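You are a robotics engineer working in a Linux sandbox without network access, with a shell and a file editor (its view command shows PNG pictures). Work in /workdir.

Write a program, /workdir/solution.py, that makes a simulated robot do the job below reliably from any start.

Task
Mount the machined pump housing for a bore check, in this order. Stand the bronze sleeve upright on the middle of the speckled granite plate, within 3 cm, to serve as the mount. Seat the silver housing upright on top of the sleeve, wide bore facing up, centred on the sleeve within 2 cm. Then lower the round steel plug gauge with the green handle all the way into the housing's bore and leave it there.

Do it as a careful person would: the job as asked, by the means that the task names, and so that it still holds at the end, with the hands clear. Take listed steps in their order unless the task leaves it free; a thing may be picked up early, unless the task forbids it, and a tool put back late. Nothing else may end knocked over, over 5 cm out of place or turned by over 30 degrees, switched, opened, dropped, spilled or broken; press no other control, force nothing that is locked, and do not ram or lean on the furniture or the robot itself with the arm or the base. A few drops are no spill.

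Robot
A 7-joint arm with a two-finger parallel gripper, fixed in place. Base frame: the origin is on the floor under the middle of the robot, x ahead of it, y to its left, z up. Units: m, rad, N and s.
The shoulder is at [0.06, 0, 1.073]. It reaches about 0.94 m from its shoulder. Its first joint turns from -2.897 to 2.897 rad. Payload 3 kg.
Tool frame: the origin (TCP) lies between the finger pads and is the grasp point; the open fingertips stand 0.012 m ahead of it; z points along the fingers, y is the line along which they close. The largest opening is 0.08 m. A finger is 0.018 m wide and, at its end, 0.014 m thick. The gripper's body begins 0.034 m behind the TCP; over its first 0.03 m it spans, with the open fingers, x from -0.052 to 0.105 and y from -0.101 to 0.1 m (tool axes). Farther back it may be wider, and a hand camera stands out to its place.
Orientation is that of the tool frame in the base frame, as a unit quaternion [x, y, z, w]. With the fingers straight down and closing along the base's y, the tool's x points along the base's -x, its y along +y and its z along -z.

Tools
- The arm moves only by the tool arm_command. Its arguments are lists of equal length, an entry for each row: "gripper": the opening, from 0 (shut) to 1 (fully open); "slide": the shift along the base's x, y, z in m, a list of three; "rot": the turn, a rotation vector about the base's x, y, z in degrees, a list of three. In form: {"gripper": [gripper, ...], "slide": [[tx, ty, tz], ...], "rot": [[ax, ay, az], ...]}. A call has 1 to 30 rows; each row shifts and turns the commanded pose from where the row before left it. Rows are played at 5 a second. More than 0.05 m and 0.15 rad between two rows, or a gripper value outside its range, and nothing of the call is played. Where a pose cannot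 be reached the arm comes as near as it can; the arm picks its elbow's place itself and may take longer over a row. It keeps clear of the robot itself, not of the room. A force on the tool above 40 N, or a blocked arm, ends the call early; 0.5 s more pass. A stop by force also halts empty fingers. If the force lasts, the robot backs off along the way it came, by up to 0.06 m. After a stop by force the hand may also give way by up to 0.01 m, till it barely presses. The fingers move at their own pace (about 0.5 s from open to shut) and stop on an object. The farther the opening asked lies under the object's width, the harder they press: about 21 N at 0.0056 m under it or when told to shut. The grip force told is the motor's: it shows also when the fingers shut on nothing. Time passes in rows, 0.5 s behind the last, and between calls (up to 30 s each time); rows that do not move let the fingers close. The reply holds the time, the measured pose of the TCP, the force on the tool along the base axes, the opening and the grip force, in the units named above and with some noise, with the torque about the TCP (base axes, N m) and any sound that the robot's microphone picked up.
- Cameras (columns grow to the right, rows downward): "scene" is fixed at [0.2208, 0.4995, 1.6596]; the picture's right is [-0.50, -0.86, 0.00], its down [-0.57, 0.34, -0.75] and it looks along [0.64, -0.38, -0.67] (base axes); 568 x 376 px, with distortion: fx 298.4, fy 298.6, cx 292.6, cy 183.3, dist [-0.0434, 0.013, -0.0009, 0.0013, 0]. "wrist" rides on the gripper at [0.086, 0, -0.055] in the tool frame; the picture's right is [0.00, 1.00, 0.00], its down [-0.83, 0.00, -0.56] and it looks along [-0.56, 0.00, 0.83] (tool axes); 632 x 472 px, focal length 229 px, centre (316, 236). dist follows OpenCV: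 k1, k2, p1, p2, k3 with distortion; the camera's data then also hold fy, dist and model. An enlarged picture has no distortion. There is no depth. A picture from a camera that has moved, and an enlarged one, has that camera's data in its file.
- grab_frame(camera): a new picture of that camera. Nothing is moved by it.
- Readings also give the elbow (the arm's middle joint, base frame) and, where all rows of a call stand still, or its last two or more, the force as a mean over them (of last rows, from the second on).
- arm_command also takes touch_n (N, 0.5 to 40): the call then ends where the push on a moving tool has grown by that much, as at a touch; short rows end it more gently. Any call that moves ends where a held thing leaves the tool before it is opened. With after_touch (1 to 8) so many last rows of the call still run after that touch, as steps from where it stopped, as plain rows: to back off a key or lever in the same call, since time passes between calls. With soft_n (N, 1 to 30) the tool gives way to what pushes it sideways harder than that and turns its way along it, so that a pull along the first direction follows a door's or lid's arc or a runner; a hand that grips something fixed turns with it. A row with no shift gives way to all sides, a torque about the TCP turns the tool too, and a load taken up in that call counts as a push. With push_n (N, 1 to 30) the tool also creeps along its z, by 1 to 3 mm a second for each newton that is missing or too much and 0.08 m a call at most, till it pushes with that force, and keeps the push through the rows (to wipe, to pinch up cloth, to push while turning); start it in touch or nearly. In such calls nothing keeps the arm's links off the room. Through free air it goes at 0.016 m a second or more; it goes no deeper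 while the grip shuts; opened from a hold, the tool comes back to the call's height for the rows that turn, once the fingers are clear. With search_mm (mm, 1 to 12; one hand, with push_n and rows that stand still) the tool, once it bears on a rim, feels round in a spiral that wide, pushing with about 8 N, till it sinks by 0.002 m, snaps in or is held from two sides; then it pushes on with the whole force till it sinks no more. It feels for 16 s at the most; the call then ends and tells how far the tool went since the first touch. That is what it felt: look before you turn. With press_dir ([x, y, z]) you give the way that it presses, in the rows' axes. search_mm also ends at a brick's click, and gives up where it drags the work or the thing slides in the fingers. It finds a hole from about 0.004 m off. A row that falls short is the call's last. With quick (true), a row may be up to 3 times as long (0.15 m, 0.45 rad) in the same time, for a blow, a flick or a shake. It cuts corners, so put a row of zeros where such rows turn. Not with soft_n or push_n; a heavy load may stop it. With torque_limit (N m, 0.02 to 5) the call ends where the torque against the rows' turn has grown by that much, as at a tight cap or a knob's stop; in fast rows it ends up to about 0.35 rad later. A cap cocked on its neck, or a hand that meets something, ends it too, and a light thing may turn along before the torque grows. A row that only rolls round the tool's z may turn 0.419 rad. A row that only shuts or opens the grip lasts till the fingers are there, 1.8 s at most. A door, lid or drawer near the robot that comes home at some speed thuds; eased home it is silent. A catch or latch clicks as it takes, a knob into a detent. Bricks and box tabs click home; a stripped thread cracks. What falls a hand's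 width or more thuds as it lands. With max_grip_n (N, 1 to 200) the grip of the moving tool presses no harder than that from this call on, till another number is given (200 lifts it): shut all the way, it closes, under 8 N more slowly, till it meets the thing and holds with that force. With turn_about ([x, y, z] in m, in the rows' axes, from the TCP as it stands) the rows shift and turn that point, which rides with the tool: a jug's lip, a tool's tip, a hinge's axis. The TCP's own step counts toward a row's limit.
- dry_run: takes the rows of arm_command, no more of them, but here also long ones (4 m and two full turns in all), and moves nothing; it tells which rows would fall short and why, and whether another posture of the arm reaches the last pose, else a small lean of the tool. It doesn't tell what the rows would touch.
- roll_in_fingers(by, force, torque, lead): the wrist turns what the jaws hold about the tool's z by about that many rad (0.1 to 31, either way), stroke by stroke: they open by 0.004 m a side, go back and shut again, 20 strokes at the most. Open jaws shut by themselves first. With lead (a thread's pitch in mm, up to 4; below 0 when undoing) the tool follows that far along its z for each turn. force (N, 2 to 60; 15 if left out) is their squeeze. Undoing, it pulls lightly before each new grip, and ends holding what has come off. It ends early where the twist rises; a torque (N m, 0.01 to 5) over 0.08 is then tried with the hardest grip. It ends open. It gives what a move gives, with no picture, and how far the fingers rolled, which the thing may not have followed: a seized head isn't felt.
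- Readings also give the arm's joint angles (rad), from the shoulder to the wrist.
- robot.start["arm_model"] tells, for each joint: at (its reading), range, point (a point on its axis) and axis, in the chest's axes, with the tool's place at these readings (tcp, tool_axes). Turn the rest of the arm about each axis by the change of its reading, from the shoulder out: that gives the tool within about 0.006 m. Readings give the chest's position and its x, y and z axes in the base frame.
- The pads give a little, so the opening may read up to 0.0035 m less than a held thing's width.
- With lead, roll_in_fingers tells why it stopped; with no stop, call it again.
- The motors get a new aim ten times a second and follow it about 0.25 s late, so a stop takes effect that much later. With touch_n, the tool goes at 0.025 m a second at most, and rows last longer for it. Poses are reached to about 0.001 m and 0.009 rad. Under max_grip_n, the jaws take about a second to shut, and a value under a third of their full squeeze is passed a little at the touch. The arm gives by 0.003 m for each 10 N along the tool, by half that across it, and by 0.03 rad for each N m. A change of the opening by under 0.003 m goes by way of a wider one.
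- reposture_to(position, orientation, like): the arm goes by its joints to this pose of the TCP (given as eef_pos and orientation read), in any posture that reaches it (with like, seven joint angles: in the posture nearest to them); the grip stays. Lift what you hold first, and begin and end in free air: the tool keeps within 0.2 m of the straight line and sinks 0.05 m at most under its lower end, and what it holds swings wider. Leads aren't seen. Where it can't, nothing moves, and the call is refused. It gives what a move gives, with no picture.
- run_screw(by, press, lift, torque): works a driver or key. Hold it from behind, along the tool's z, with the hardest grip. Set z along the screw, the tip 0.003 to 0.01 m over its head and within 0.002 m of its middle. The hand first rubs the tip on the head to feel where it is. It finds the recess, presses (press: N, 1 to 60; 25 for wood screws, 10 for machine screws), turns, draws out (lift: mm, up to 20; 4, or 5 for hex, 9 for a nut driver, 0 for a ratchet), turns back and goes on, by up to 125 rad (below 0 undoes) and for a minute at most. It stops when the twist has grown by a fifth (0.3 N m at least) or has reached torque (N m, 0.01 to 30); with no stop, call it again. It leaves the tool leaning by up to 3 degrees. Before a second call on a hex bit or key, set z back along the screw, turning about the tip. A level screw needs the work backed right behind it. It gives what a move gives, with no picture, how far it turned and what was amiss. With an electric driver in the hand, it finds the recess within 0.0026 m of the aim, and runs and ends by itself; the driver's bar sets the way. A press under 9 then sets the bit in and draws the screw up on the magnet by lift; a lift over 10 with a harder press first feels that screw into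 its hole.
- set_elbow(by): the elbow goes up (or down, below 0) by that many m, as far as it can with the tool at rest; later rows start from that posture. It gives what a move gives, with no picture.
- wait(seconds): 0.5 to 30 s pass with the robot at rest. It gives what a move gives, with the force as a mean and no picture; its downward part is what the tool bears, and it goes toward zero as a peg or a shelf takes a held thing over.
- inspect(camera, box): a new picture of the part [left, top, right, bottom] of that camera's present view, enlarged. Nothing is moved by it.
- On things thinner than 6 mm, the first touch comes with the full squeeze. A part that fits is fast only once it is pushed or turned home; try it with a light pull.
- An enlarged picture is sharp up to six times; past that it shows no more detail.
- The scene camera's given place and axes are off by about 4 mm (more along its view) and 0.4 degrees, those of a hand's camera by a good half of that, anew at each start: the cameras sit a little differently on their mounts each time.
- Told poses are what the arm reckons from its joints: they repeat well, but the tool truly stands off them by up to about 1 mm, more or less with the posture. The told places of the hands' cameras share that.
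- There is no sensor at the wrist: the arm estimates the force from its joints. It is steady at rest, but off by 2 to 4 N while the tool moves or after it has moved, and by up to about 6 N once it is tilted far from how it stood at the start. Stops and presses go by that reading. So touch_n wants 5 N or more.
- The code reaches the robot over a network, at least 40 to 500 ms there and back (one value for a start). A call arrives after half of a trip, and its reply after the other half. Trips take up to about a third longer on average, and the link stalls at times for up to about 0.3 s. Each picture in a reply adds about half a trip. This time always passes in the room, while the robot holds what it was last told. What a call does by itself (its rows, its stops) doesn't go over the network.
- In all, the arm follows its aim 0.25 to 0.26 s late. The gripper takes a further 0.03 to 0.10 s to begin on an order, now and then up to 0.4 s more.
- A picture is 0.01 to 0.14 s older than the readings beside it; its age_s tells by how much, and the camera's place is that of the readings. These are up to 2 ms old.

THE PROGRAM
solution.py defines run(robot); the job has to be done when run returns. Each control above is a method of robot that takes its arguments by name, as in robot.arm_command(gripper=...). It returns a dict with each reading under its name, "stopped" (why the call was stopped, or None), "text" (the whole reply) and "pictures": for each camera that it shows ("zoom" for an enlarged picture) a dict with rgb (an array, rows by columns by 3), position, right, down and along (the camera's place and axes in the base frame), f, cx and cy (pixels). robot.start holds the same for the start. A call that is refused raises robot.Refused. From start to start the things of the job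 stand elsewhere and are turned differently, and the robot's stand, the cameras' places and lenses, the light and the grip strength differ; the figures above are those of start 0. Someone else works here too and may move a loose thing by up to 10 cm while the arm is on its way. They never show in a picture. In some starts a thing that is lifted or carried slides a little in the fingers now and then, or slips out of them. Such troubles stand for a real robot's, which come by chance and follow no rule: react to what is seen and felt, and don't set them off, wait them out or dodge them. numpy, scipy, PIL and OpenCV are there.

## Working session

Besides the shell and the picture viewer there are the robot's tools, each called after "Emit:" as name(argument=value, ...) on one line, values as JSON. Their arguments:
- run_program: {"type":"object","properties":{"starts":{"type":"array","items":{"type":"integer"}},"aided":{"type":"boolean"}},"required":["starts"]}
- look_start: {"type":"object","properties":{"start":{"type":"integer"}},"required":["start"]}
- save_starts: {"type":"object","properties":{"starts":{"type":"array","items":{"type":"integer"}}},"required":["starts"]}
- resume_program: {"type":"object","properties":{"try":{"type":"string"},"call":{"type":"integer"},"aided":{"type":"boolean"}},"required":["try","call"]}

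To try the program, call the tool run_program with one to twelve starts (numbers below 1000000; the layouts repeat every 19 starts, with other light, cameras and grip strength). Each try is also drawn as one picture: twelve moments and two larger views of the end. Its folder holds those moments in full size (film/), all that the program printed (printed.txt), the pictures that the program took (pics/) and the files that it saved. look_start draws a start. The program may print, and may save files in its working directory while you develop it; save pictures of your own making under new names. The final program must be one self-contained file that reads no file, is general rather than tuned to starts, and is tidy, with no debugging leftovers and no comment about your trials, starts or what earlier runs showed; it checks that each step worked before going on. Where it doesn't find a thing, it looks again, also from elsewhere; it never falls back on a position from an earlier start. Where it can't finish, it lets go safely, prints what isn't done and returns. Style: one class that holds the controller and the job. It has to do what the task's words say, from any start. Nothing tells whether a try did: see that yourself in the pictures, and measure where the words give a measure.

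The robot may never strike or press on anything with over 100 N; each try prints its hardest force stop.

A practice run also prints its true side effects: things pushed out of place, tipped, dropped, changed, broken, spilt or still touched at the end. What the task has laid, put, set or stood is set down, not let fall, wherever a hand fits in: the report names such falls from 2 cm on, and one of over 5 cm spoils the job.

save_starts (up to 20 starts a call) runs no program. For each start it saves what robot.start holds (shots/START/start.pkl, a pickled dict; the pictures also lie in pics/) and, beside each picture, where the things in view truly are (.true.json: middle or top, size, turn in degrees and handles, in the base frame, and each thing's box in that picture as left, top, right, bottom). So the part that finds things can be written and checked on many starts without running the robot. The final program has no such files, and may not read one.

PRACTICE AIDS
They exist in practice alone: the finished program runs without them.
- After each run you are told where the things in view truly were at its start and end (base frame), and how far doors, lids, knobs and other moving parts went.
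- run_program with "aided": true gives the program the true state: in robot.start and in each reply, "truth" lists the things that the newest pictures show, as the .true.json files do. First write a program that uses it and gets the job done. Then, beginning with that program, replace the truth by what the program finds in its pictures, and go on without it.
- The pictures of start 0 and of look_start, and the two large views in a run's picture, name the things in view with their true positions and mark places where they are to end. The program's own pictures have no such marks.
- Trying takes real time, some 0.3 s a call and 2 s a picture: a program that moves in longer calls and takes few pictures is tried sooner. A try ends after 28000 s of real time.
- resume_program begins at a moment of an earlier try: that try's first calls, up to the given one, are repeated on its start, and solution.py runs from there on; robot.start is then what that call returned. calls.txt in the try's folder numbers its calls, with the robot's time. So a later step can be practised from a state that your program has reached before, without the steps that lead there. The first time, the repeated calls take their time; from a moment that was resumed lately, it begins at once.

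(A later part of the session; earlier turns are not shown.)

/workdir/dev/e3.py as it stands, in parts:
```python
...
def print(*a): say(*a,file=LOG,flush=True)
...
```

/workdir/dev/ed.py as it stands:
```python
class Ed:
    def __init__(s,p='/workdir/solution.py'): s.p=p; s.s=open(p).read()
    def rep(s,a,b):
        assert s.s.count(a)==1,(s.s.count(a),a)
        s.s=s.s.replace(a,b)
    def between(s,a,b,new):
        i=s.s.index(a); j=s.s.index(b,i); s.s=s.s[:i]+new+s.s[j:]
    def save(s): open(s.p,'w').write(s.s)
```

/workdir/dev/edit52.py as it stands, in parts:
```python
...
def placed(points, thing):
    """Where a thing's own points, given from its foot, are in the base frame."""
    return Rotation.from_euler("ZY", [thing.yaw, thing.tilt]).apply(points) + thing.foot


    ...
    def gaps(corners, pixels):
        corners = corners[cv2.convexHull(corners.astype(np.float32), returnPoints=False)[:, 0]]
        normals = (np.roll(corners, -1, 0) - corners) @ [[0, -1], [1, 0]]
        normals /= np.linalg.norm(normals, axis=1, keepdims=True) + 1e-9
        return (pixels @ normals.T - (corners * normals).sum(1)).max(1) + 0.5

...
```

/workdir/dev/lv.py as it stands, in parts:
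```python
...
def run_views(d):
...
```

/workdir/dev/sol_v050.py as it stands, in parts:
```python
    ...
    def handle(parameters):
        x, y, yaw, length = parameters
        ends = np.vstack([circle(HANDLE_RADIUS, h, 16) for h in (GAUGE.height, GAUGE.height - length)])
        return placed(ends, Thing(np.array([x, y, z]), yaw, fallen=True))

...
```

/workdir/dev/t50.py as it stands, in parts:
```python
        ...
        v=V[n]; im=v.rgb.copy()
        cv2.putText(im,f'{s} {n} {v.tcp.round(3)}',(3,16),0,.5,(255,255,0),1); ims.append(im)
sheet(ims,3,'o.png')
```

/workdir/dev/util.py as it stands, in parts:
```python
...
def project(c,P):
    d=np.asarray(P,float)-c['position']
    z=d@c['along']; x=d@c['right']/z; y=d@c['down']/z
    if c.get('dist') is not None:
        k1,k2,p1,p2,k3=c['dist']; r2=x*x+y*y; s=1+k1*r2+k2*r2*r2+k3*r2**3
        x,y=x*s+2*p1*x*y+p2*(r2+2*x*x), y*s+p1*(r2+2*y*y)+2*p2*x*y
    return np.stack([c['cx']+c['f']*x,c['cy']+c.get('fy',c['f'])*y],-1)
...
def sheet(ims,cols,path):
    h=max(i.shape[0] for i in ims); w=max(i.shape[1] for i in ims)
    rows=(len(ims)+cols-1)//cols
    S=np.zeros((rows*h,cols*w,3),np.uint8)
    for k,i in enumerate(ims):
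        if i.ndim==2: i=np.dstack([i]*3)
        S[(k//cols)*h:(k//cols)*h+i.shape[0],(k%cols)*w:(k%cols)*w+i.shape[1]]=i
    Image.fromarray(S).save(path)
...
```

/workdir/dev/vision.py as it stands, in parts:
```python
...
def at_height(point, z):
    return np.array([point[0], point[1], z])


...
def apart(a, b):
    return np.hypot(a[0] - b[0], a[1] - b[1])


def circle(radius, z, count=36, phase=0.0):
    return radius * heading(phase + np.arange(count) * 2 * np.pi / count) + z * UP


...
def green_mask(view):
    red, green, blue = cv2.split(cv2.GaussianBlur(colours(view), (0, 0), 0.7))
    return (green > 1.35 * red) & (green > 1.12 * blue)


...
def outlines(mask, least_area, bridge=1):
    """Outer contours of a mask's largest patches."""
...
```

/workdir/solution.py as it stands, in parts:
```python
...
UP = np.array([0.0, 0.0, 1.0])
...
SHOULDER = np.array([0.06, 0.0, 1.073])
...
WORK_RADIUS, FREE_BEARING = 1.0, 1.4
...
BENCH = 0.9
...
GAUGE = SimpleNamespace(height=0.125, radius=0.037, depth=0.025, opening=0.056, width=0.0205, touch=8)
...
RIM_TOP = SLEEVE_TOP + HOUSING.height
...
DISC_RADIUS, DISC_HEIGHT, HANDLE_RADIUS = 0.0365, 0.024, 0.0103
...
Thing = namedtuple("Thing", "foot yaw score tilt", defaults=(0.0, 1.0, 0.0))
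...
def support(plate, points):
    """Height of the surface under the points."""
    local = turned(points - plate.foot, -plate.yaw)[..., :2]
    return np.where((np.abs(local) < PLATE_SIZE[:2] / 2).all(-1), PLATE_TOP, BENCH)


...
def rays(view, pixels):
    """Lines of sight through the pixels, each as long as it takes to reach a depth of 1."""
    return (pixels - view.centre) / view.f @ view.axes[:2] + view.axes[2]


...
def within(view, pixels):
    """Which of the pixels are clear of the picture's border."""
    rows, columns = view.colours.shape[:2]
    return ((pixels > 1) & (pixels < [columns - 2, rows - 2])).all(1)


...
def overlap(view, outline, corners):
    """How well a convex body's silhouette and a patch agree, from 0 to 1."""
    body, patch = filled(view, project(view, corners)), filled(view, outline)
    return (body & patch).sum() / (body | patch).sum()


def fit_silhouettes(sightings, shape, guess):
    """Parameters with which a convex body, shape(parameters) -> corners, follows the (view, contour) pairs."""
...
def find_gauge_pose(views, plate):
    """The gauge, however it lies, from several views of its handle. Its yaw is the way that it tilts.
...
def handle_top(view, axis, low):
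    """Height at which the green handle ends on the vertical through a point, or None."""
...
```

```bash
cd /workdir/dev; cp sol_v051.py ../solution.py; for s in 3 8 10; do ls ../runs/051_start$s/pics/*.png | xargs -n1 basename | sed 's/.png//;s/_wrist//;s/_zoom/z/' | sed -n 18,75p | tr '\n' ' '; echo; done; cat > t52.py <<'E'
from lv import *
V=run_views('051_start10')
ks=[k for k in V if V[k].cam=='wrist' and k>70][:40]
pl=Thing(np.array([.716,.165,.9]),np.radians(155))
for a,b,c in zip(ks,ks[1:],ks[2:]):
    if abs(np.linalg.norm(V[a].tcp-V[b].tcp)-0.063)<.005 and abs(np.linalg.norm(V[a].tcp-V[c].tcp)-0.063)<.005:
        g=find_gauge_pose([V[a],V[b],V[c]],pl)
        print(a,V[a].tcp,g and (g.foot,np.degrees([g.yaw,g.tilt]),round(g.score,2)))
ims=[]
for n in ks[:12]:
    v=V[n]; im=cv2.resize(v.rgb,None,fx=354/v.rgb.shape[0],fy=354/v.rgb.shape[0])[:,:474].copy()
    cv2.putText(im,f'{n} {v.tcp.round(3)}',(3,16),0,.5,(255,255,0),1); ims.append(im)
sheet(ims,4,'o.png')
E
python t52.py
```

```text
047 048z 051 052z 055 062 063z 074 075z 078 079z 082 087 090 091z 095 098 099z 101 104 107 109 111 114z 117 139 140z 142 144 147 149 152 154z 157 162 164 165z 168 170 171z 178 183 184z 
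053 054z 058 064 066z 077 078z 081 082z 085 090 095 096z 099 101 104 107 109 111z 115 119 123 124z 127 131 132z 134 136 140 142 144 162 164 167 169z 172 176 182 183z 185 187 191 193 195 197z 200 205 208 209z 212 214 215z 219 225 226z 
057 058z 061 062z 065 070 073 074z 078 081 082z 085 087 090 093 095 099 101 103 107 109 111 115 117 119 123 125 127 130 133 135 138 141 143 147 148z 151 153 156 158 161 164 166 168 172 174 176 180 182 184 187 189 191 195 197 199 202 205 
81 [0.5    0.11   1.2501] (array([0.4767, 0.4513, 0.9501]), array([ 23.3219, 118.2869]), np.float64(0.74))
90 [0.4515 0.4236 1.1864] None
99 [0.5455 0.1195 1.3096] (array([0.475 , 0.4442, 0.9594]), array([ 25.024 , 120.6371]), np.float64(0.9))
107 [0.4511 0.42   1.193 ] None
115 [0.5455 0.121  1.3096] (array([0.4767, 0.4441, 0.9593]), array([ 26.0696, 121.428 ]), np.float64(0.89))
123 [0.4529 0.4189 1.1934] (array([0.4391, 0.4572, 0.9552]), array([  6.6478, 103.5648]), np.float64(0.79))
130 [0.545  0.1201 1.3107] (array([0.4744, 0.4465, 0.9565]), array([ 24.2962, 119.9252]), np.float64(0.87))
138 [0.4553 0.4204 1.1926] None
147 [0.5004 0.1091 1.2497] (array([0.4732, 0.4436, 0.9567]), array([ 24.5178, 117.9465]), np.float64(0.87))
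156 [0.4492 0.4165 1.192 ] None
164 [0.5451 0.1212 1.3095] (array([0.4763, 0.4431, 0.9604]), array([ 25.9218, 121.261 ]), np.float64(0.9))
172 [0.4523 0.4172 1.1946] None
```

View /workdir/dev/o.png

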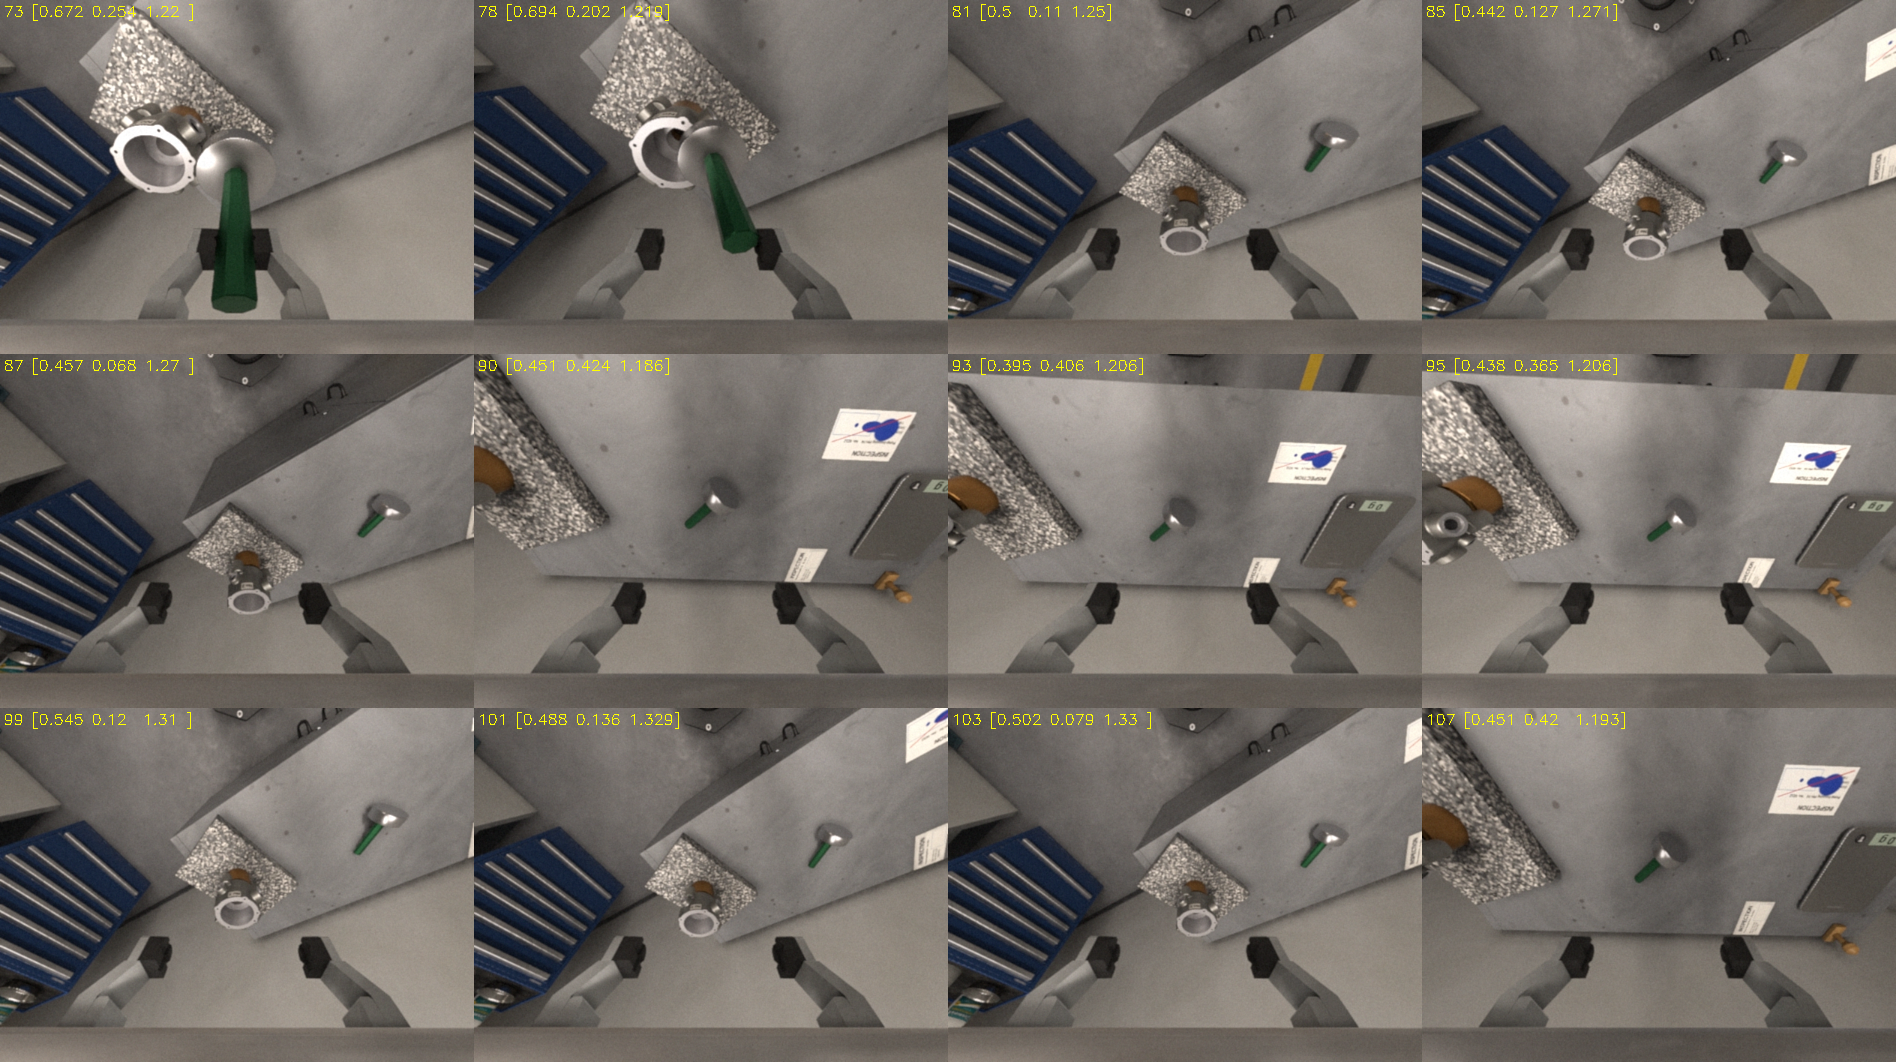

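```bash
cd /workdir/dev; cat > edit54.py <<'E'
from ed import Ed
e=Ed()
e.rep('''    """Parameters with which a convex body, shape(parameters) -> corners, follows the (view, contour) pairs."""''',
'''    """Parameters with which convex bodies, shape(parameters) -> corners of each, follow (view, contour) pairs."""''')
e.rep('''        return np.hstack([gaps(project(view, shape(parameters)), pixels) for view, pixels in sightings])''',
'''        return np.hstack([gaps(project(view, body), pixels)
                          for body, (view, pixels) in zip(shape(parameters), sightings)])''')
e.rep('''lambda xy: body + at_height(xy, z), guess[:2]), z)''','''lambda xy: [body + at_height(xy, z)], guess[:2]), z)''')
e.between('''def fit_handle(''','''def handle_top(''','''def cross_sightings(sightings):
    """The middle and the direction of a rod that is shown by several (view, contour) pairs."""
    crosses, offsets, normals = [], [], []
    for view, outline in sightings:
        middle = outline.mean(0)
        _, spread, directions = np.linalg.svd(outline - middle, full_matrices=False)
        ray = rays(view, middle)
        crosses.append(np.cross(np.eye(3), ray))
        offsets.append(crosses[-1] @ view.position)
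        normals.append(np.cross(ray, rays(view, middle + directions[0])) * (spread[0] - spread[1]))
    return np.linalg.lstsq(np.vstack(crosses), np.hstack(offsets), rcond=None)[0], np.linalg.svd(normals)[2][-1]


def fit_handle(sightings, top, axis):
    """The gauge's pose from a guess at its handle's end and direction; each view may show less of the handle."""
    def handles(parameters):
        end = Thing(parameters[:3], parameters[3], tilt=parameters[4])
        ring, down = placed(circle(HANDLE_RADIUS, 0, 16), end), placed(-UP, end) - end.foot
        return [np.vstack([ring, ring + length * down]) for length in parameters[5:]]

    guess = [*top, np.arctan2(axis[1], axis[0]), np.arccos(axis[2])] + [0.08] * len(sightings)
    fit = fit_silhouettes(sightings, handles, guess)
    score = np.mean([overlap(*sighting, handle) for sighting, handle in zip(sightings, handles(fit))])
    x, y, z = axis = placed(UP, Thing(0, fit[3], tilt=fit[4]))
    return Thing(fit[:3] - GAUGE.height * axis, np.arctan2(y, x), score * (0.035 < max(fit[5:]) < 0.12), np.arccos(z))


def find_gauge_pose(views, plate):
    """The gauge, however it lies, from several views of its handle. Its yaw is the way that it tilts.

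    The disc is taken to be at the handle's lower end, unless it has no room there.
    """
    patches = [[(view, outline) for outline in outlines(green_mask(view), 40) if within(view, outline).all()][:2]
               for view in views]
    for sightings in product(*patches):
        middle, axis = cross_sightings(sightings)
        if apart(middle, SHOULDER) < WORK_RADIUS and BENCH - 0.03 < middle[2] < RIM_TOP + GAUGE.height:
            gauges = [fit_handle(sightings, middle + 0.04 * way, way) for way in (axis, -axis)]
            for gauge in sorted(gauges, key=lambda gauge: gauge.tilt):
                disc = placed(circle(0.6 * DISC_RADIUS, DISC_HEIGHT / 2), gauge)
                if gauge.score > 0.75 and (disc[:, 2] > support(plate, disc)).all():
                    return gauge
    return None


''')
e.save()
E
python edit54.py; cat > t52.py <<'E'
from lv import *
import time
PL={0:(.793,-.259,-119),1:(.773,-.197,92),2:(.672,.257,22),3:(.629,.12,-51),4:(.734,.344,33),5:(.631,.266,152),8:(.632,.388,60),10:(.716,.165,155),11:(.8,.361,82),12:(.658,.176,-137)}
for s in map(int,sys.argv[2:]):
  V=run_views(f'{sys.argv[1]}_start{s}')
  ks=[k for k in V if V[k].cam=='wrist']
  pl=Thing(np.array([*PL[s][:2],.9]),np.radians(PL[s][2])); n=0
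  for a,b,c in zip(ks,ks[1:],ks[2:]):
    if abs(np.linalg.norm(V[a].tcp-V[b].tcp)-0.063)<.005 and abs(np.linalg.norm(V[a].tcp-V[c].tcp)-0.063)<.005:
        t=time.time(); g=find_gauge_pose([V[a],V[b],V[c]],pl); n+=1
        print(s,a,V[a].tcp.round(2),g and (g.foot.round(3).tolist(),placed(.125*UP,g).round(3).tolist(),np.degrees([g.yaw,g.tilt]).round().tolist(),round(float(g.score),2)),round(time.time()-t,1))
        if n>9: break
E
python t52.py 051 10 3 8 4 5 1 12 2 11 0
```

```text
10 81 [0.5  0.11 1.25] None 0.1
10 90 [0.45 0.42 1.19] None 0.1
10 99 [0.55 0.12 1.31] ([0.458, 0.457, 0.946], [0.572, 0.484, 0.902], [13.0, 110.0], 0.89) 0.1
10 107 [0.45 0.42 1.19] None 0.1
10 115 [0.55 0.12 1.31] ([0.46, 0.457, 0.946], [0.572, 0.486, 0.9], [15.0, 112.0], 0.87) 0.1
10 123 [0.45 0.42 1.19] ([0.448, 0.458, 0.953], [0.569, 0.472, 0.924], [7.0, 104.0], 0.76) 0.1
10 130 [0.54 0.12 1.31] ([0.458, 0.46, 0.942], [0.573, 0.486, 0.9], [13.0, 110.0], 0.89) 0.1
10 138 [0.46 0.42 1.19] ([0.448, 0.455, 0.96], [0.566, 0.472, 0.923], [8.0, 107.0], 0.78) 0.1
10 147 [0.5  0.11 1.25] ([0.461, 0.456, 0.947], [0.573, 0.486, 0.902], [15.0, 111.0], 0.91) 0.1
10 156 [0.45 0.42 1.19] None 0.1
3 98 [0.41 0.07 1.25] ([0.619, 0.15, 1.089], [0.62, 0.151, 1.214], [50.0, 0.0], 0.93) 0.1
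3 107 [0.59 0.14 1.32] ([0.619, 0.149, 1.092], [0.615, 0.148, 1.217], [-170.0, 2.0], 0.93) 0.1
3 139 [0.41 0.07 1.25] ([0.433, 0.392, 1.048], [0.434, 0.395, 0.923], [59.0, 179.0], 0.95) 0.1
3 147 [0.4  0.36 1.17] ([0.438, 0.397, 0.899], [0.433, 0.393, 1.024], [-139.0, 3.0], 0.91) 0.1
8 95 [0.46 0.27 1.25] ([0.201, 0.415, 0.898], [0.2, 0.414, 1.023], [-133.0, 1.0], 0.94) 0.1
8 104 [0.19 0.38 1.13] ([0.201, 0.419, 0.897], [0.2, 0.415, 1.022], [-104.0, 2.0], 0.94) 0.1
8 131 [0.46 0.27 1.25] ([0.644, 0.403, 1.091], [0.69, 0.326, 1.177], [-60.0, 46.0], 0.94) 0.1
8 140 [0.61 0.38 1.33] ([0.703, 0.309, 1.194], [0.644, 0.383, 1.113], [129.0, 131.0], 0.95) 0.1
8 162 [0.19 0.38 1.14] ([0.194, 0.405, 0.899], [0.192, 0.399, 1.024], [-110.0, 3.0], 0.91) 0.1
8 182 [0.46 0.27 1.25] None 0.0
8 191 [0.18 0.37 1.13] ([0.186, 0.408, 0.9], [0.185, 0.401, 1.025], [-101.0, 3.0], 0.92) 0.1
4 81 [0.54 0.24 1.25] ([0.739, 0.339, 1.085], [0.747, 0.327, 1.21], [-55.0, 7.0], 0.89) 0.1
4 91 [0.71 0.32 1.32] ([0.746, 0.323, 1.239], [0.736, 0.335, 1.115], [134.0, 173.0], 0.93) 0.2
4 114 [0.27 0.43 1.14] ([0.293, 0.485, 0.897], [0.292, 0.484, 1.022], [-111.0, 1.0], 0.92) 0.1
5 78 [0.44 0.17 1.25] ([0.539, 0.658, 0.895], [0.535, 0.651, 1.02], [-120.0, 4.0], 0.87) 0.1
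5 87 [0.52 0.63 1.13] ([0.536, 0.65, 0.897], [0.535, 0.649, 1.022], [-176.0, 0.0], 0.95) 0.1
5 113 [0.44 0.17 1.25] ([0.649, 0.267, 1.085], [0.651, 0.256, 1.21], [-79.0, 5.0], 0.94) 0.1
5 122 [0.62 0.25 1.32] ([0.65, 0.265, 1.089], [0.643, 0.252, 1.213], [-119.0, 7.0], 0.92) 0.1
1 87 [ 0.56 -0.14  1.25] ([0.784, -0.198, 1.086], [0.773, -0.214, 1.21], [-124.0, 9.0], 0.88) 0.1
1 96 [ 0.75 -0.19  1.32] ([0.778, -0.196, 1.087], [0.773, -0.214, 1.211], [-106.0, 9.0], 0.94) 0.1
1 121 [0.61 0.17 1.13] ([0.666, 0.19, 0.897], [0.666, 0.19, 1.022], [-157.0, 0.0], 0.92) 0.1
12 105 [0.45 0.11 1.25] ([0.438, 0.54, 1.048], [0.439, 0.543, 0.923], [67.0, 179.0], 0.93) 0.1
12 114 [0.42 0.52 1.13] ([0.441, 0.545, 0.899], [0.438, 0.541, 1.023], [-129.0, 2.0], 0.92) 0.1
12 134 [0.45 0.11 1.25] ([0.44, 0.543, 0.896], [0.439, 0.542, 1.021], [-135.0, 1.0], 0.94) 0.1
12 143 [0.42 0.51 1.13] ([0.44, 0.541, 0.897], [0.439, 0.542, 1.022], [141.0, 0.0], 0.93) 0.1
12 168 [0.45 0.11 1.25] ([0.669, 0.181, 1.087], [0.681, 0.118, 1.194], [-79.0, 31.0], 0.92) 0.1
12 176 [0.64 0.17 1.32] ([0.682, 0.103, 1.218], [0.663, 0.167, 1.112], [106.0, 148.0], 0.96) 0.1
12 199 [0.4  0.55 1.13] ([0.404, 0.541, 0.896], [0.404, 0.541, 1.021], [143.0, 0.0], 0.9) 0.1
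12 207 [0.38 0.51 1.13] ([0.405, 0.542, 0.896], [0.404, 0.541, 1.021], [-149.0, 1.0], 0.92) 0.1
2 83 [0.47 0.17 1.25] ([0.676, 0.279, 1.089], [0.673, 0.277, 1.214], [-144.0, 2.0], 0.92) 0.1
2 93 [0.64 0.26 1.32] ([0.672, 0.276, 1.092], [0.668, 0.275, 1.217], [-160.0, 2.0], 0.91) 0.1
2 121 [0.47 0.17 1.25] None 0.0
2 130 [0.35 0.63 1.13] ([0.36, 0.656, 1.046], [0.362, 0.66, 0.921], [70.0, 178.0], 0.92) 0.1
11 107 [0.61 0.27 1.25] ([0.756, 0.443, 0.943], [0.755, 0.441, 1.068], [-128.0, 1.0], 0.9) 0.1
11 116 [0.72 0.42 1.18] ([0.754, 0.439, 0.949], [0.749, 0.436, 1.074], [-143.0, 2.0], 0.93) 0.1
0 81 [ 0.58 -0.19  1.25] ([0.798, -0.257, 1.19], [0.8, -0.259, 1.065], [-32.0, 179.0], 0.89) 0.1
0 91 [ 0.76 -0.24  1.27] ([0.791, -0.255, 1.038], [0.792, -0.255, 1.163], [21.0, 0.0], 0.92) 0.1
```

```bash
cd /workdir/dev; cat > t53.py <<'E'
from lv import *
import solution
old=solution.fit_silhouettes
def spy(s,shape,g):
    r=old(s,shape,g); print('   ',np.round(g,3),'->',r.round(3)); spy.last=(s,shape(r)); return r
solution.fit_silhouettes=spy
ims=[]
for d,ks in (('051_start10',(90,93,95)),('051_start8',(140,142,144)),('051_start2',(130,132,134))):
    V=run_views(d); 
    w=[k for k in V if V[k].cam=='wrist' and k>=ks[0]][:3]
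    S=[(V[k],outlines(green_mask(V[k]),40)[0]) for k in w]
    m,a=cross_sightings(S); print(d,m,a)
    a=a*np.sign(a[2]) if d!='051_start10' else a*np.sign(a[0])
    for way in (-a,a):
        g=fit_handle(S,m+.04*way,way); print(g)
    for (v,o),b in zip(*spy.last):
        c=o.mean(0).astype(int); k=4
        im=cv2.resize(v.rgb[c[1]-50:c[1]+50,c[0]-50:c[0]+50],None,fx=k,fy=k,interpolation=cv2.INTER_NEAREST)
        for p in (o-c+50+.5)*k: cv2.circle(im,tuple(p.astype(int)),1,(255,255,0),-1)
        cv2.polylines(im,[cv2.convexHull(((project(v,b)-c+50+.5)*k).astype(np.int32))],True,(255,0,0))
        ims.append(im)
sheet(ims,3,'o.png')
E
python t53.py
```

```text
051_start10 [0.5299 0.4677 0.9327] [-0.9564 -0.1279  0.2624]
    [ 0.492  0.463  0.943 -3.009  1.305  0.08   0.08   0.08 ] -> [ 0.507  0.47   0.925 -2.994  1.26   0.07   0.069  0.07 ]
Thing(foot=array([0.6243, 0.4879, 0.8865]), yaw=np.float64(-2.994214920559238), score=np.float64(0.8442219692341218), tilt=np.float64(1.2602998163182504))
    [0.568 0.473 0.922 0.133 1.836 0.08  0.08  0.08 ] -> [   0.574    0.482    0.9      0.192    1.949    0.075 2553.566    0.074]
Thing(foot=array([0.4599, 0.4599, 0.9467]), yaw=np.float64(0.19225423878028014), score=np.float64(0.0), tilt=np.float64(1.949488588704546))
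051_start8 [0.667  0.3523 1.1481] [ 0.458  -0.5964  0.6592]
    [0.649 0.376 1.122 2.226 2.291 0.08  0.08  0.08 ] -> [0.644 0.383 1.113 2.246 2.278 0.097 0.097 0.097]
Thing(foot=array([0.7031, 0.3093, 1.1942]), yaw=np.float64(2.245888695758836), score=np.float64(0.9489836647222635), tilt=np.float64(2.2783558269600714))
    [ 0.685  0.328  1.174 -0.916  0.851  0.08   0.08   0.08 ] -> [ 0.689  0.326  1.177 -0.917  0.84   0.094  0.148  0.097]
Thing(foot=array([0.6323, 0.3999, 1.0932]), yaw=np.float64(-0.9167074217166798), score=np.float64(0.0), tilt=np.float64(0.8395678936183907))
051_start2 [0.3609 0.658  0.983 ] [ 0.0013  0.0044 -1.    ]
    [0.361 0.658 0.943 1.279 3.137 0.08  0.08  0.08 ] -> [0.362 0.66  0.921 1.229 3.111 0.102 0.103 0.102]
Thing(foot=array([0.3602, 0.6562, 1.0463]), yaw=np.float64(1.2294234059240656), score=np.float64(0.9233005300833751), tilt=np.float64(3.1105043226653333))
    [ 0.361  0.658  1.023 -1.862  0.005  0.08   0.08   0.08 ] -> [ 0.36   0.656  1.024 -2.064  0.05   0.108  0.398 16.787]
Thing(foot=array([0.3629, 0.6617, 0.8994]), yaw=np.float64(-2.063519769987136), score=np.float64(0.0), tilt=np.float64(0.04978252026917576))
```

View /workdir/dev/o.png

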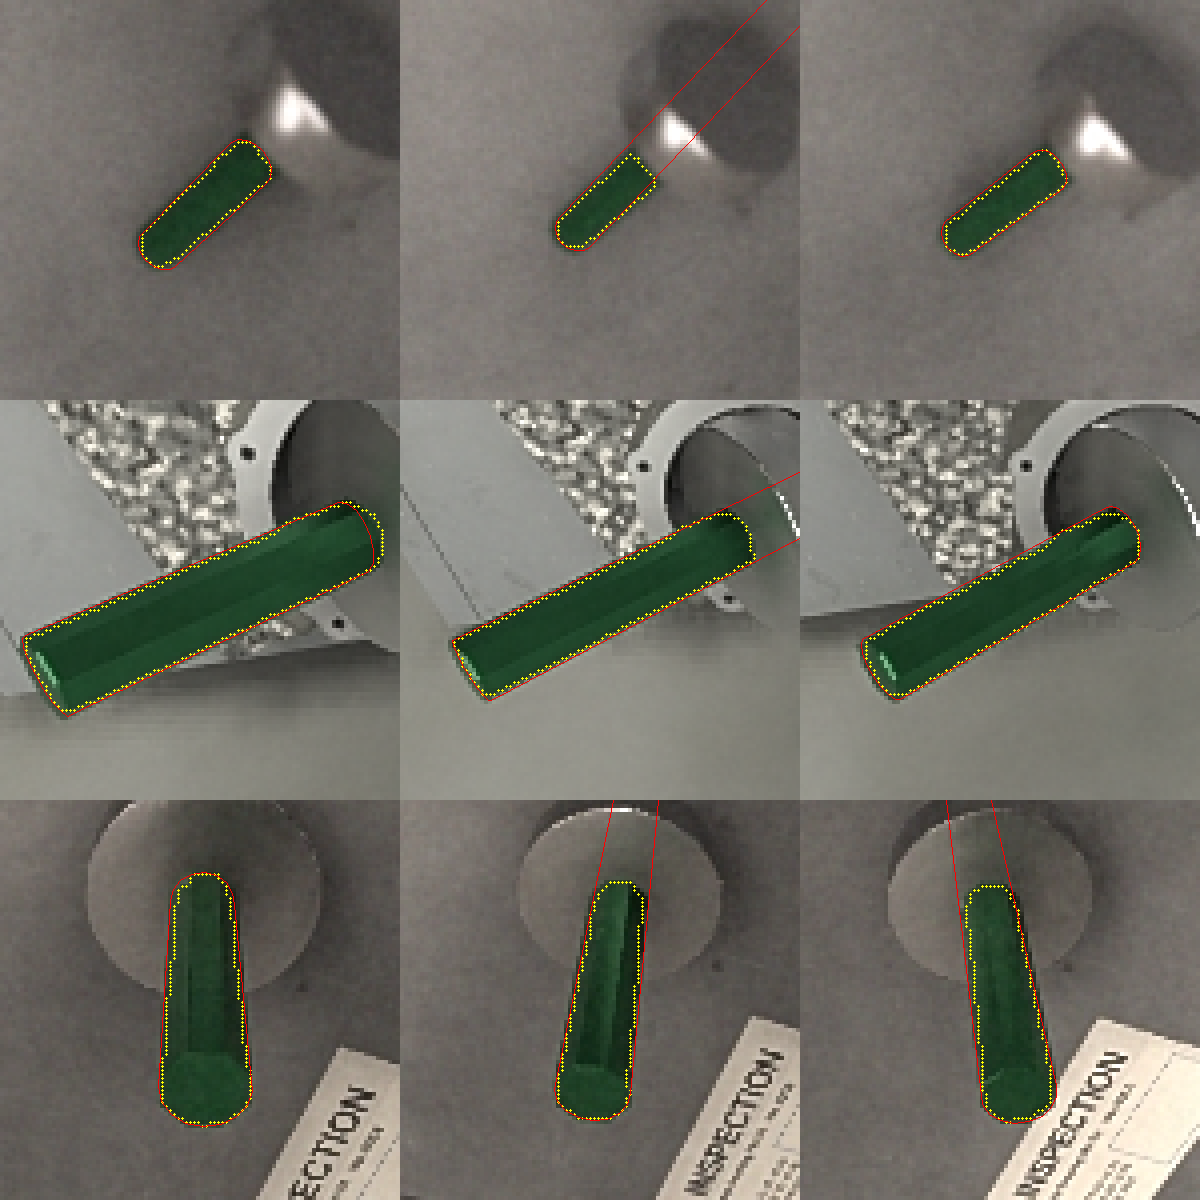

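```bash
cd /workdir/dev; cat > edit55.py <<'E'
from ed import Ed
e=Ed()
e.rep('''    """Parameters with which convex bodies, shape(parameters) -> corners of each, follow (view, contour) pairs."""''',
'''    """Parameters with which a convex body, shape(parameters) -> corners, follows the (view, contour) pairs."""''')
e.rep('''        return np.hstack([gaps(project(view, body), pixels)
                          for body, (view, pixels) in zip(shape(parameters), sightings)])''','''        return np.hstack([gaps(project(view, shape(parameters)), pixels) for view, pixels in sightings])''')
e.rep('''lambda xy: [body + at_height(xy, z)], guess[:2]), z)''','''lambda xy: body + at_height(xy, z), guess[:2]), z)''')
e.between('''def fit_handle(''','''def find_gauge_pose(''','''def fit_handle(sightings, top, axis):
    """The gauge's pose from a guess at its handle's end and direction. The disc may hide the handle's root."""
    def handle(parameters, length=GAUGE.height):
        ends = np.vstack([circle(HANDLE_RADIUS, z, 16) for z in (0, -length)])
        return placed(ends, Thing(parameters[:3], parameters[3], tilt=parameters[4]))

    free_ends = []
    for view, outline in sightings:
        along = outline @ (project(view, top) - project(view, top - 0.05 * axis))
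        free_ends.append((view, outline[along > np.percentile(along, 25)]))
    fit = fit_silhouettes(free_ends, handle, [*top, np.arctan2(axis[1], axis[0]), np.arccos(axis[2])])
    score = np.mean([max(overlap(view, outline, handle(fit, length)) for length in np.linspace(0.04, 0.1, 7))
                     for view, outline in sightings])
    x, y, z = axis = placed(UP, Thing(0, fit[3], tilt=fit[4]))
    return Thing(fit[:3] - GAUGE.height * axis, np.arctan2(y, x), score, np.arccos(z))


''')
e.save()
E
python edit55.py; python t52.py 051 10 3 8 4 5 1 12 2 11 0
```

```text
10 81 [0.5  0.11 1.25] None 0.2
10 90 [0.45 0.42 1.19] ([0.459, 0.46, 0.946], [0.573, 0.481, 0.901], [10.0, 111.0], 0.89) 0.1
10 99 [0.55 0.12 1.31] ([0.457, 0.459, 0.944], [0.572, 0.484, 0.902], [12.0, 110.0], 0.88) 0.1
10 107 [0.45 0.42 1.19] ([0.459, 0.462, 0.943], [0.574, 0.482, 0.899], [10.0, 111.0], 0.88) 0.1
10 115 [0.55 0.12 1.31] ([0.462, 0.455, 0.948], [0.572, 0.487, 0.899], [16.0, 113.0], 0.87) 0.1
10 123 [0.45 0.42 1.19] ([0.455, 0.463, 0.943], [0.572, 0.48, 0.904], [8.0, 108.0], 0.85) 0.1
10 130 [0.54 0.12 1.31] ([0.459, 0.46, 0.943], [0.573, 0.486, 0.899], [13.0, 110.0], 0.88) 0.1
10 138 [0.46 0.42 1.19] ([0.454, 0.463, 0.943], [0.572, 0.48, 0.904], [8.0, 108.0], 0.87) 0.1
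10 147 [0.5  0.11 1.25] ([0.465, 0.45, 0.952], [0.573, 0.487, 0.901], [19.0, 114.0], 0.88) 0.1
10 156 [0.45 0.42 1.19] ([0.455, 0.462, 0.943], [0.572, 0.48, 0.904], [9.0, 108.0], 0.87) 0.1
3 98 [0.41 0.07 1.25] ([0.62, 0.15, 1.089], [0.621, 0.151, 1.214], [31.0, 1.0], 0.92) 0.1
3 107 [0.59 0.14 1.32] ([0.619, 0.149, 1.092], [0.615, 0.148, 1.217], [-170.0, 2.0], 0.93) 0.1
3 139 [0.41 0.07 1.25] ([0.435, 0.395, 0.897], [0.434, 0.394, 1.022], [-144.0, 1.0], 0.93) 0.1
3 147 [0.4  0.36 1.17] ([0.439, 0.398, 0.899], [0.433, 0.393, 1.024], [-139.0, 4.0], 0.9) 0.1
8 95 [0.46 0.27 1.25] ([0.2, 0.418, 0.896], [0.199, 0.415, 1.021], [-110.0, 1.0], 0.94) 0.1
8 104 [0.19 0.38 1.13] ([0.201, 0.419, 0.896], [0.2, 0.416, 1.021], [-103.0, 2.0], 0.94) 0.1
8 131 [0.46 0.27 1.25] ([0.643, 0.403, 1.091], [0.69, 0.326, 1.177], [-59.0, 46.0], 0.93) 0.1
8 140 [0.61 0.38 1.33] ([0.631, 0.4, 1.094], [0.689, 0.326, 1.176], [-52.0, 49.0], 0.92) 0.1
8 162 [0.19 0.38 1.14] ([0.195, 0.408, 0.899], [0.191, 0.398, 1.024], [-110.0, 5.0], 0.89) 0.1
8 182 [0.46 0.27 1.25] None 0.0
8 191 [0.18 0.37 1.13] ([0.186, 0.407, 0.899], [0.185, 0.402, 1.024], [-101.0, 3.0], 0.93) 0.1
4 81 [0.54 0.24 1.25] ([0.734, 0.337, 1.087], [0.741, 0.324, 1.212], [-59.0, 7.0], 0.87) 0.1
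4 91 [0.71 0.32 1.32] ([0.735, 0.338, 1.086], [0.743, 0.326, 1.21], [-56.0, 7.0], 0.93) 0.1
4 114 [0.27 0.43 1.14] ([0.293, 0.484, 0.896], [0.293, 0.485, 1.021], [69.0, 0.0], 0.9) 0.1
5 78 [0.44 0.17 1.25] ([0.536, 0.652, 0.896], [0.535, 0.65, 1.021], [-121.0, 1.0], 0.88) 0.1
5 87 [0.52 0.63 1.13] ([0.536, 0.649, 0.898], [0.535, 0.649, 1.023], [-176.0, 0.0], 0.95) 0.1
5 113 [0.44 0.17 1.25] ([0.65, 0.266, 1.086], [0.651, 0.256, 1.21], [-82.0, 5.0], 0.93) 0.1
5 122 [0.62 0.25 1.32] ([0.647, 0.265, 1.087], [0.644, 0.253, 1.212], [-102.0, 6.0], 0.93) 0.1
1 87 [ 0.56 -0.14  1.25] ([0.791, -0.201, 1.087], [0.772, -0.214, 1.21], [-147.0, 11.0], 0.88) 0.1
1 96 [ 0.75 -0.19  1.32] ([0.779, -0.197, 1.088], [0.771, -0.214, 1.212], [-115.0, 8.0], 0.94) 0.1
1 121 [0.61 0.17 1.13] ([0.666, 0.19, 0.897], [0.665, 0.19, 1.022], [-157.0, 0.0], 0.91) 0.1
12 105 [0.45 0.11 1.25] ([0.44, 0.544, 0.899], [0.438, 0.538, 1.024], [-113.0, 3.0], 0.91) 0.1
12 114 [0.42 0.52 1.13] ([0.443, 0.547, 0.899], [0.438, 0.541, 1.024], [-128.0, 4.0], 0.91) 0.1
12 134 [0.45 0.11 1.25] ([0.44, 0.543, 0.896], [0.439, 0.542, 1.021], [-135.0, 1.0], 0.92) 0.1
12 143 [0.42 0.51 1.13] ([0.44, 0.541, 0.897], [0.439, 0.541, 1.022], [141.0, 0.0], 0.92) 0.1
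12 168 [0.45 0.11 1.25] ([0.671, 0.181, 1.087], [0.681, 0.118, 1.194], [-81.0, 31.0], 0.94) 0.1
12 176 [0.64 0.17 1.32] ([0.662, 0.18, 1.089], [0.677, 0.117, 1.196], [-76.0, 31.0], 0.94) 0.1
12 199 [0.4  0.55 1.13] ([0.404, 0.541, 0.896], [0.404, 0.541, 1.021], [142.0, 0.0], 0.89) 0.1
12 207 [0.38 0.51 1.13] ([0.405, 0.542, 0.897], [0.403, 0.54, 1.022], [-140.0, 1.0], 0.91) 0.1
2 83 [0.47 0.17 1.25] ([0.677, 0.28, 1.089], [0.673, 0.277, 1.213], [-145.0, 3.0], 0.92) 0.1
2 93 [0.64 0.26 1.32] ([0.669, 0.275, 1.09], [0.67, 0.276, 1.215], [17.0, 1.0], 0.9) 0.1
2 121 [0.47 0.17 1.25] None 0.0
2 130 [0.35 0.63 1.13] ([0.362, 0.66, 0.899], [0.36, 0.657, 1.024], [-119.0, 2.0], 0.94) 0.1
11 107 [0.61 0.27 1.25] ([0.756, 0.443, 0.944], [0.754, 0.44, 1.069], [-128.0, 2.0], 0.89) 0.1
11 116 [0.72 0.42 1.18] ([0.754, 0.44, 0.949], [0.75, 0.436, 1.074], [-143.0, 2.0], 0.92) 0.1
0 81 [ 0.58 -0.19  1.25] ([0.788, -0.255, 1.04], [0.787, -0.253, 1.165], [129.0, 1.0], 0.88) 0.1
0 91 [ 0.76 -0.24  1.27] ([0.79, -0.255, 1.038], [0.791, -0.255, 1.163], [31.0, 1.0], 0.92) 0.1
```

```bash
cd /workdir/dev; cat > t54.py <<'E'
from lv import *
ims=[]
V=run_views('051_start8')
for n in [k for k in V if 139<k<165 and V[k].cam=='wrist']:
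    v=V[n]; im=cv2.resize(v.rgb,None,fx=354/v.rgb.shape[0],fy=354/v.rgb.shape[0])[:,:474].copy()
    cv2.putText(im,f'{n} {v.tcp.round(3)}',(3,16),0,.5,(255,255,0),1); ims.append(im)
sheet(ims,4,'o.png')
E
python t54.py; sed -n 112,150p ../runs/051_start8/calls.txt | tr '\n' ';'; ls ../runs/051_start8/ ../runs/051_start8/film;  ls ../runs/051_start8/pics | sed -n 60,100p | grep png | tr '\n' ' '
```

```text
112 173.5 s grab_frame;113 174.9 s arm_command;114 177.2 s arm_command;115 177.5 s grab_frame;116 179.1 s arm_command;117 179.4 s grab_frame;118 180.8 s arm_command;119 181.1 s grab_frame;120 182.6 s arm_command;121 186.9 s arm_command;122 193.3 s arm_command;123 194.3 s arm_command;124 195.9 s arm_command;125 199.5 s arm_command;126 206.3 s arm_command;127 207.5 s arm_command;128 211.1 s arm_command;129 212.4 s arm_command;130 213.8 s arm_command;131 215.5 s arm_command;132 217.1 s arm_command;133 218.9 s arm_command;134 219.2 s grab_frame;135 220.6 s arm_command;136 220.9 s grab_frame;137 222.4 s arm_command;138 222.7 s grab_frame;139 224.1 s arm_command;140 224.6 s inspect;141 226.5 s arm_command;142 227.5 s arm_command;143 227.8 s grab_frame;144 229.1 s arm_command;145 232.0 s arm_command;146 233.7 s arm_command;147 234.0 s grab_frame;148 235.7 s arm_command;149 239.1 s arm_command;150 240.5 s arm_command;../runs/051_start8/:
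calls.txt
film
film.png
pics
printed.txt
solution.py

../runs/051_start8/film:
00_0s.png
01_19s.png
02_39s.png
03_63s.png
04_82s.png
05_99s.png
06_121s.png
07_143s.png
08_177s.png
09_222s.png
10_265s.png
11_299s.png
096_zoom.png 099_wrist.png 101_wrist.png 104_wrist.png 107_wrist.png 109_wrist.png 111_zoom.png 115_wrist.png 119_wrist.png 123_wrist.png 124_zoom.png 127_wrist.png 131_wrist.png 132_zoom.png 134_wrist.png 136_wrist.png 140_wrist.png 142_wrist.png 144_wrist.png 162_wrist.png 164_wrist.png 
```

View /workdir/runs/051_start8/film.png

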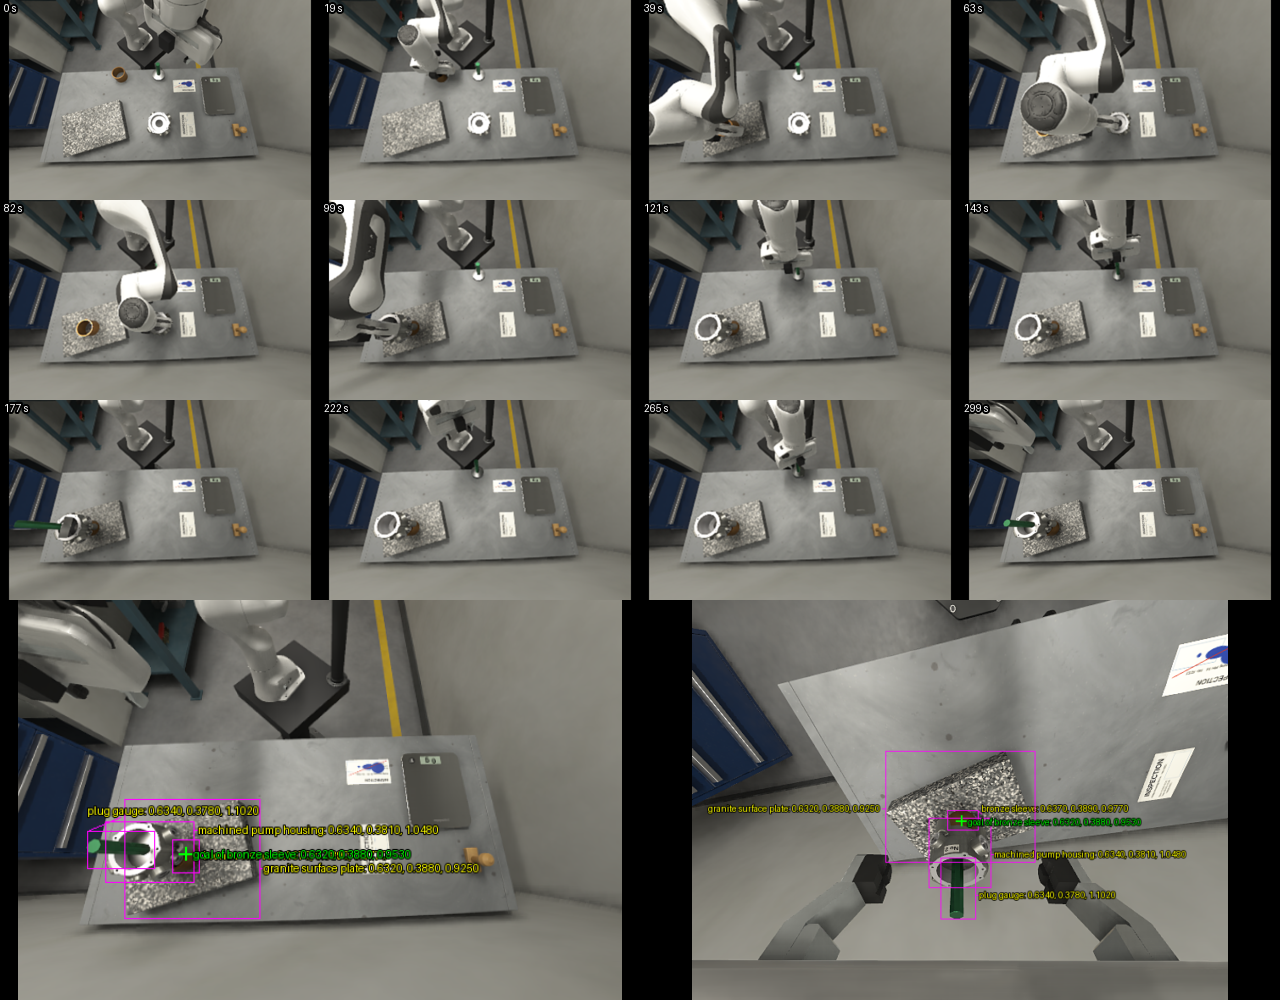

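```bash
cd /workdir; cp solution.py dev/sol_v052.py; cat > solution.py <<'E'
def run(robot):
    print(robot.start['text'][:900])
    g=robot.grab_frame(camera='scene'); g=robot.grab_frame(camera='wrist')
    print([(x['name'][-7:],x['centre'],x['tilt']) for x in g['truth'] if x['name'][-5:] in ('gauge','using','leeve')])
E
```

```text
(no output)
```

Emit:
resume_program(try="051_start8", call=127, aided=true)

```text
start 8: the program ran to its end; ended at 209 s after 2 calls; force stops 0; side effects: bore gauge is still touched; picture: runs/052_start8/film.png
truly, at the start (base frame, m): bronze sleeve middle [0.354, 0.255, 0.927], turned -166.0 degrees; granite surface plate middle [0.632, 0.388, 0.925], turned 60.0 degrees; machined pump housing middle [0.395, 0.613, 0.944], turned 162.0 degrees; plug gauge middle [0.196, 0.414, 0.962], turned 75.0 degrees; No 2 housing's bore top [0.395, 0.61, 0.934], turned -174.0 degrees; blotted card middle [0.141, 0.566, 0.9], its own corners [[0.07, 0.584, 0.9], [0.159, 0.494, 0.9], [0.213, 0.548, 0.9], [0.123, 0.637, 0.9]], 100% lying open; parts scale tare button middle [0.037, 0.638, 0.919], slid to -0.0 (shut 0.0, open 0.002); inspection card middle [0.295, 0.72, 0.901], turned -135.0 degrees; parts scale middle [0.059, 0.738, 0.909], turned -45.0 degrees
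truly, at the end (base frame, m): bronze sleeve middle [0.637, 0.389, 0.977], turned -172.0 degrees; granite surface plate middle [0.632, 0.388, 0.925], turned 60.0 degrees; machined pump housing middle [0.633, 0.381, 1.048], turned 163.0 degrees; plug gauge middle [0.194, 0.407, 1.013], turned -176.0 degrees; blotted card middle [0.141, 0.566, 0.9], its own corners [[0.07, 0.584, 0.9], [0.159, 0.494, 0.9], [0.213, 0.548, 0.9], [0.123, 0.637, 0.9]], 100% lying open; parts scale tare button middle [0.037, 0.638, 0.919], slid to -0.0 (shut 0.0, open 0.002); inspection card middle [0.295, 0.72, 0.901], turned -135.0 degrees; parts scale middle [0.059, 0.738, 0.909], turned -45.0 degrees
truly, parts that move: parts scale tare button slides from 0 (shut) to 2 (open) mm: -0 at the start, -0 to -0 on the way, -0 at the end
clock: 207.5
eef_pos: [0.1969, 0.4155, 1.055]
orientation: [-0.588, 0.809, -0.001, 0.0]
ft_force: [0.9, -0.2, -9.2]
moment: [0.14, -0.02, 0.04]
opening: 0.0201
finger_force: 31.0
joint angles: [1.386, -0.314, -0.127, 2.45, -0.049, 1.005, 0.033]
elbow: [0.067, -0.0222, 1.399]
joints allow a turn about the tool's z of: [2.094, -4.363]
chest position: [-0.0001, 0.0002, 1.073]
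chest axes: [[1.0, 0.0, -0.0001], [0.0, 1.0, -0.0001], [0.0001, 0.0001, 1.0]]
[(' sleeve', [0.637, 0.389, 0.977], 0), ('housing', [0.633, 0.381, 1.048], 0), ('g gauge', [0.194, 0.407, 1.013], 18)]
```

```bash
cd /workdir; sed -n 147,162p runs/051_start8/calls.txt | tr '\n' ';'
```

```text
147 234.0 s grab_frame;148 235.7 s arm_command;149 239.1 s arm_command;150 240.5 s arm_command;151 243.3 s arm_command;152 243.6 s grab_frame;153 244.2 s inspect;154 246.0 s arm_command;155 246.3 s grab_frame;156 247.7 s arm_command;157 248.0 s grab_frame;158 249.3 s arm_command;159 251.9 s arm_command;160 252.3 s grab_frame;161 253.7 s arm_command;162 254.0 s grab_frame;
```

Emit:
resume_program(try="051_start8", call=152, aided=true)

```text
start 8: the program ran to its end; ended at 249 s after 2 calls; force stops 0; side effects: bore gauge was dropped, not set down; picture: runs/053_start8/film.png
truly, at the start (base frame, m): bronze sleeve middle [0.354, 0.255, 0.927], turned -166.0 degrees; granite surface plate middle [0.632, 0.388, 0.925], turned 60.0 degrees; machined pump housing middle [0.395, 0.613, 0.944], turned 162.0 degrees; plug gauge middle [0.196, 0.414, 0.962], turned 75.0 degrees; No 2 housing's bore top [0.395, 0.61, 0.934], turned -174.0 degrees; blotted card middle [0.141, 0.566, 0.9], its own corners [[0.07, 0.584, 0.9], [0.159, 0.494, 0.9], [0.213, 0.548, 0.9], [0.123, 0.637, 0.9]], 100% lying open; parts scale tare button middle [0.037, 0.638, 0.919], slid to -0.0 (shut 0.0, open 0.002); inspection card middle [0.295, 0.72, 0.901], turned -135.0 degrees; parts scale middle [0.059, 0.738, 0.909], turned -45.0 degrees
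truly, at the end (base frame, m): bronze sleeve middle [0.637, 0.389, 0.977], turned -172.0 degrees; granite surface plate middle [0.632, 0.388, 0.925], turned 60.0 degrees; machined pump housing middle [0.633, 0.381, 1.048], turned 163.0 degrees; plug gauge middle [0.538, 0.459, 1.012], turned 150.0 degrees; No 2 housing's bore top [0.634, 0.378, 1.038], turned -173.0 degrees
truly, parts that move: parts scale tare button slides from 0 (shut) to 2 (open) mm: -0 at the start, -0 to -0 on the way, -0 at the end
taken
[(' sleeve', [0.637, 0.389, 0.977], 0), ('housing', [0.633, 0.381, 1.048], 0), ('g gauge', [0.538, 0.459, 1.012], 0)]
```

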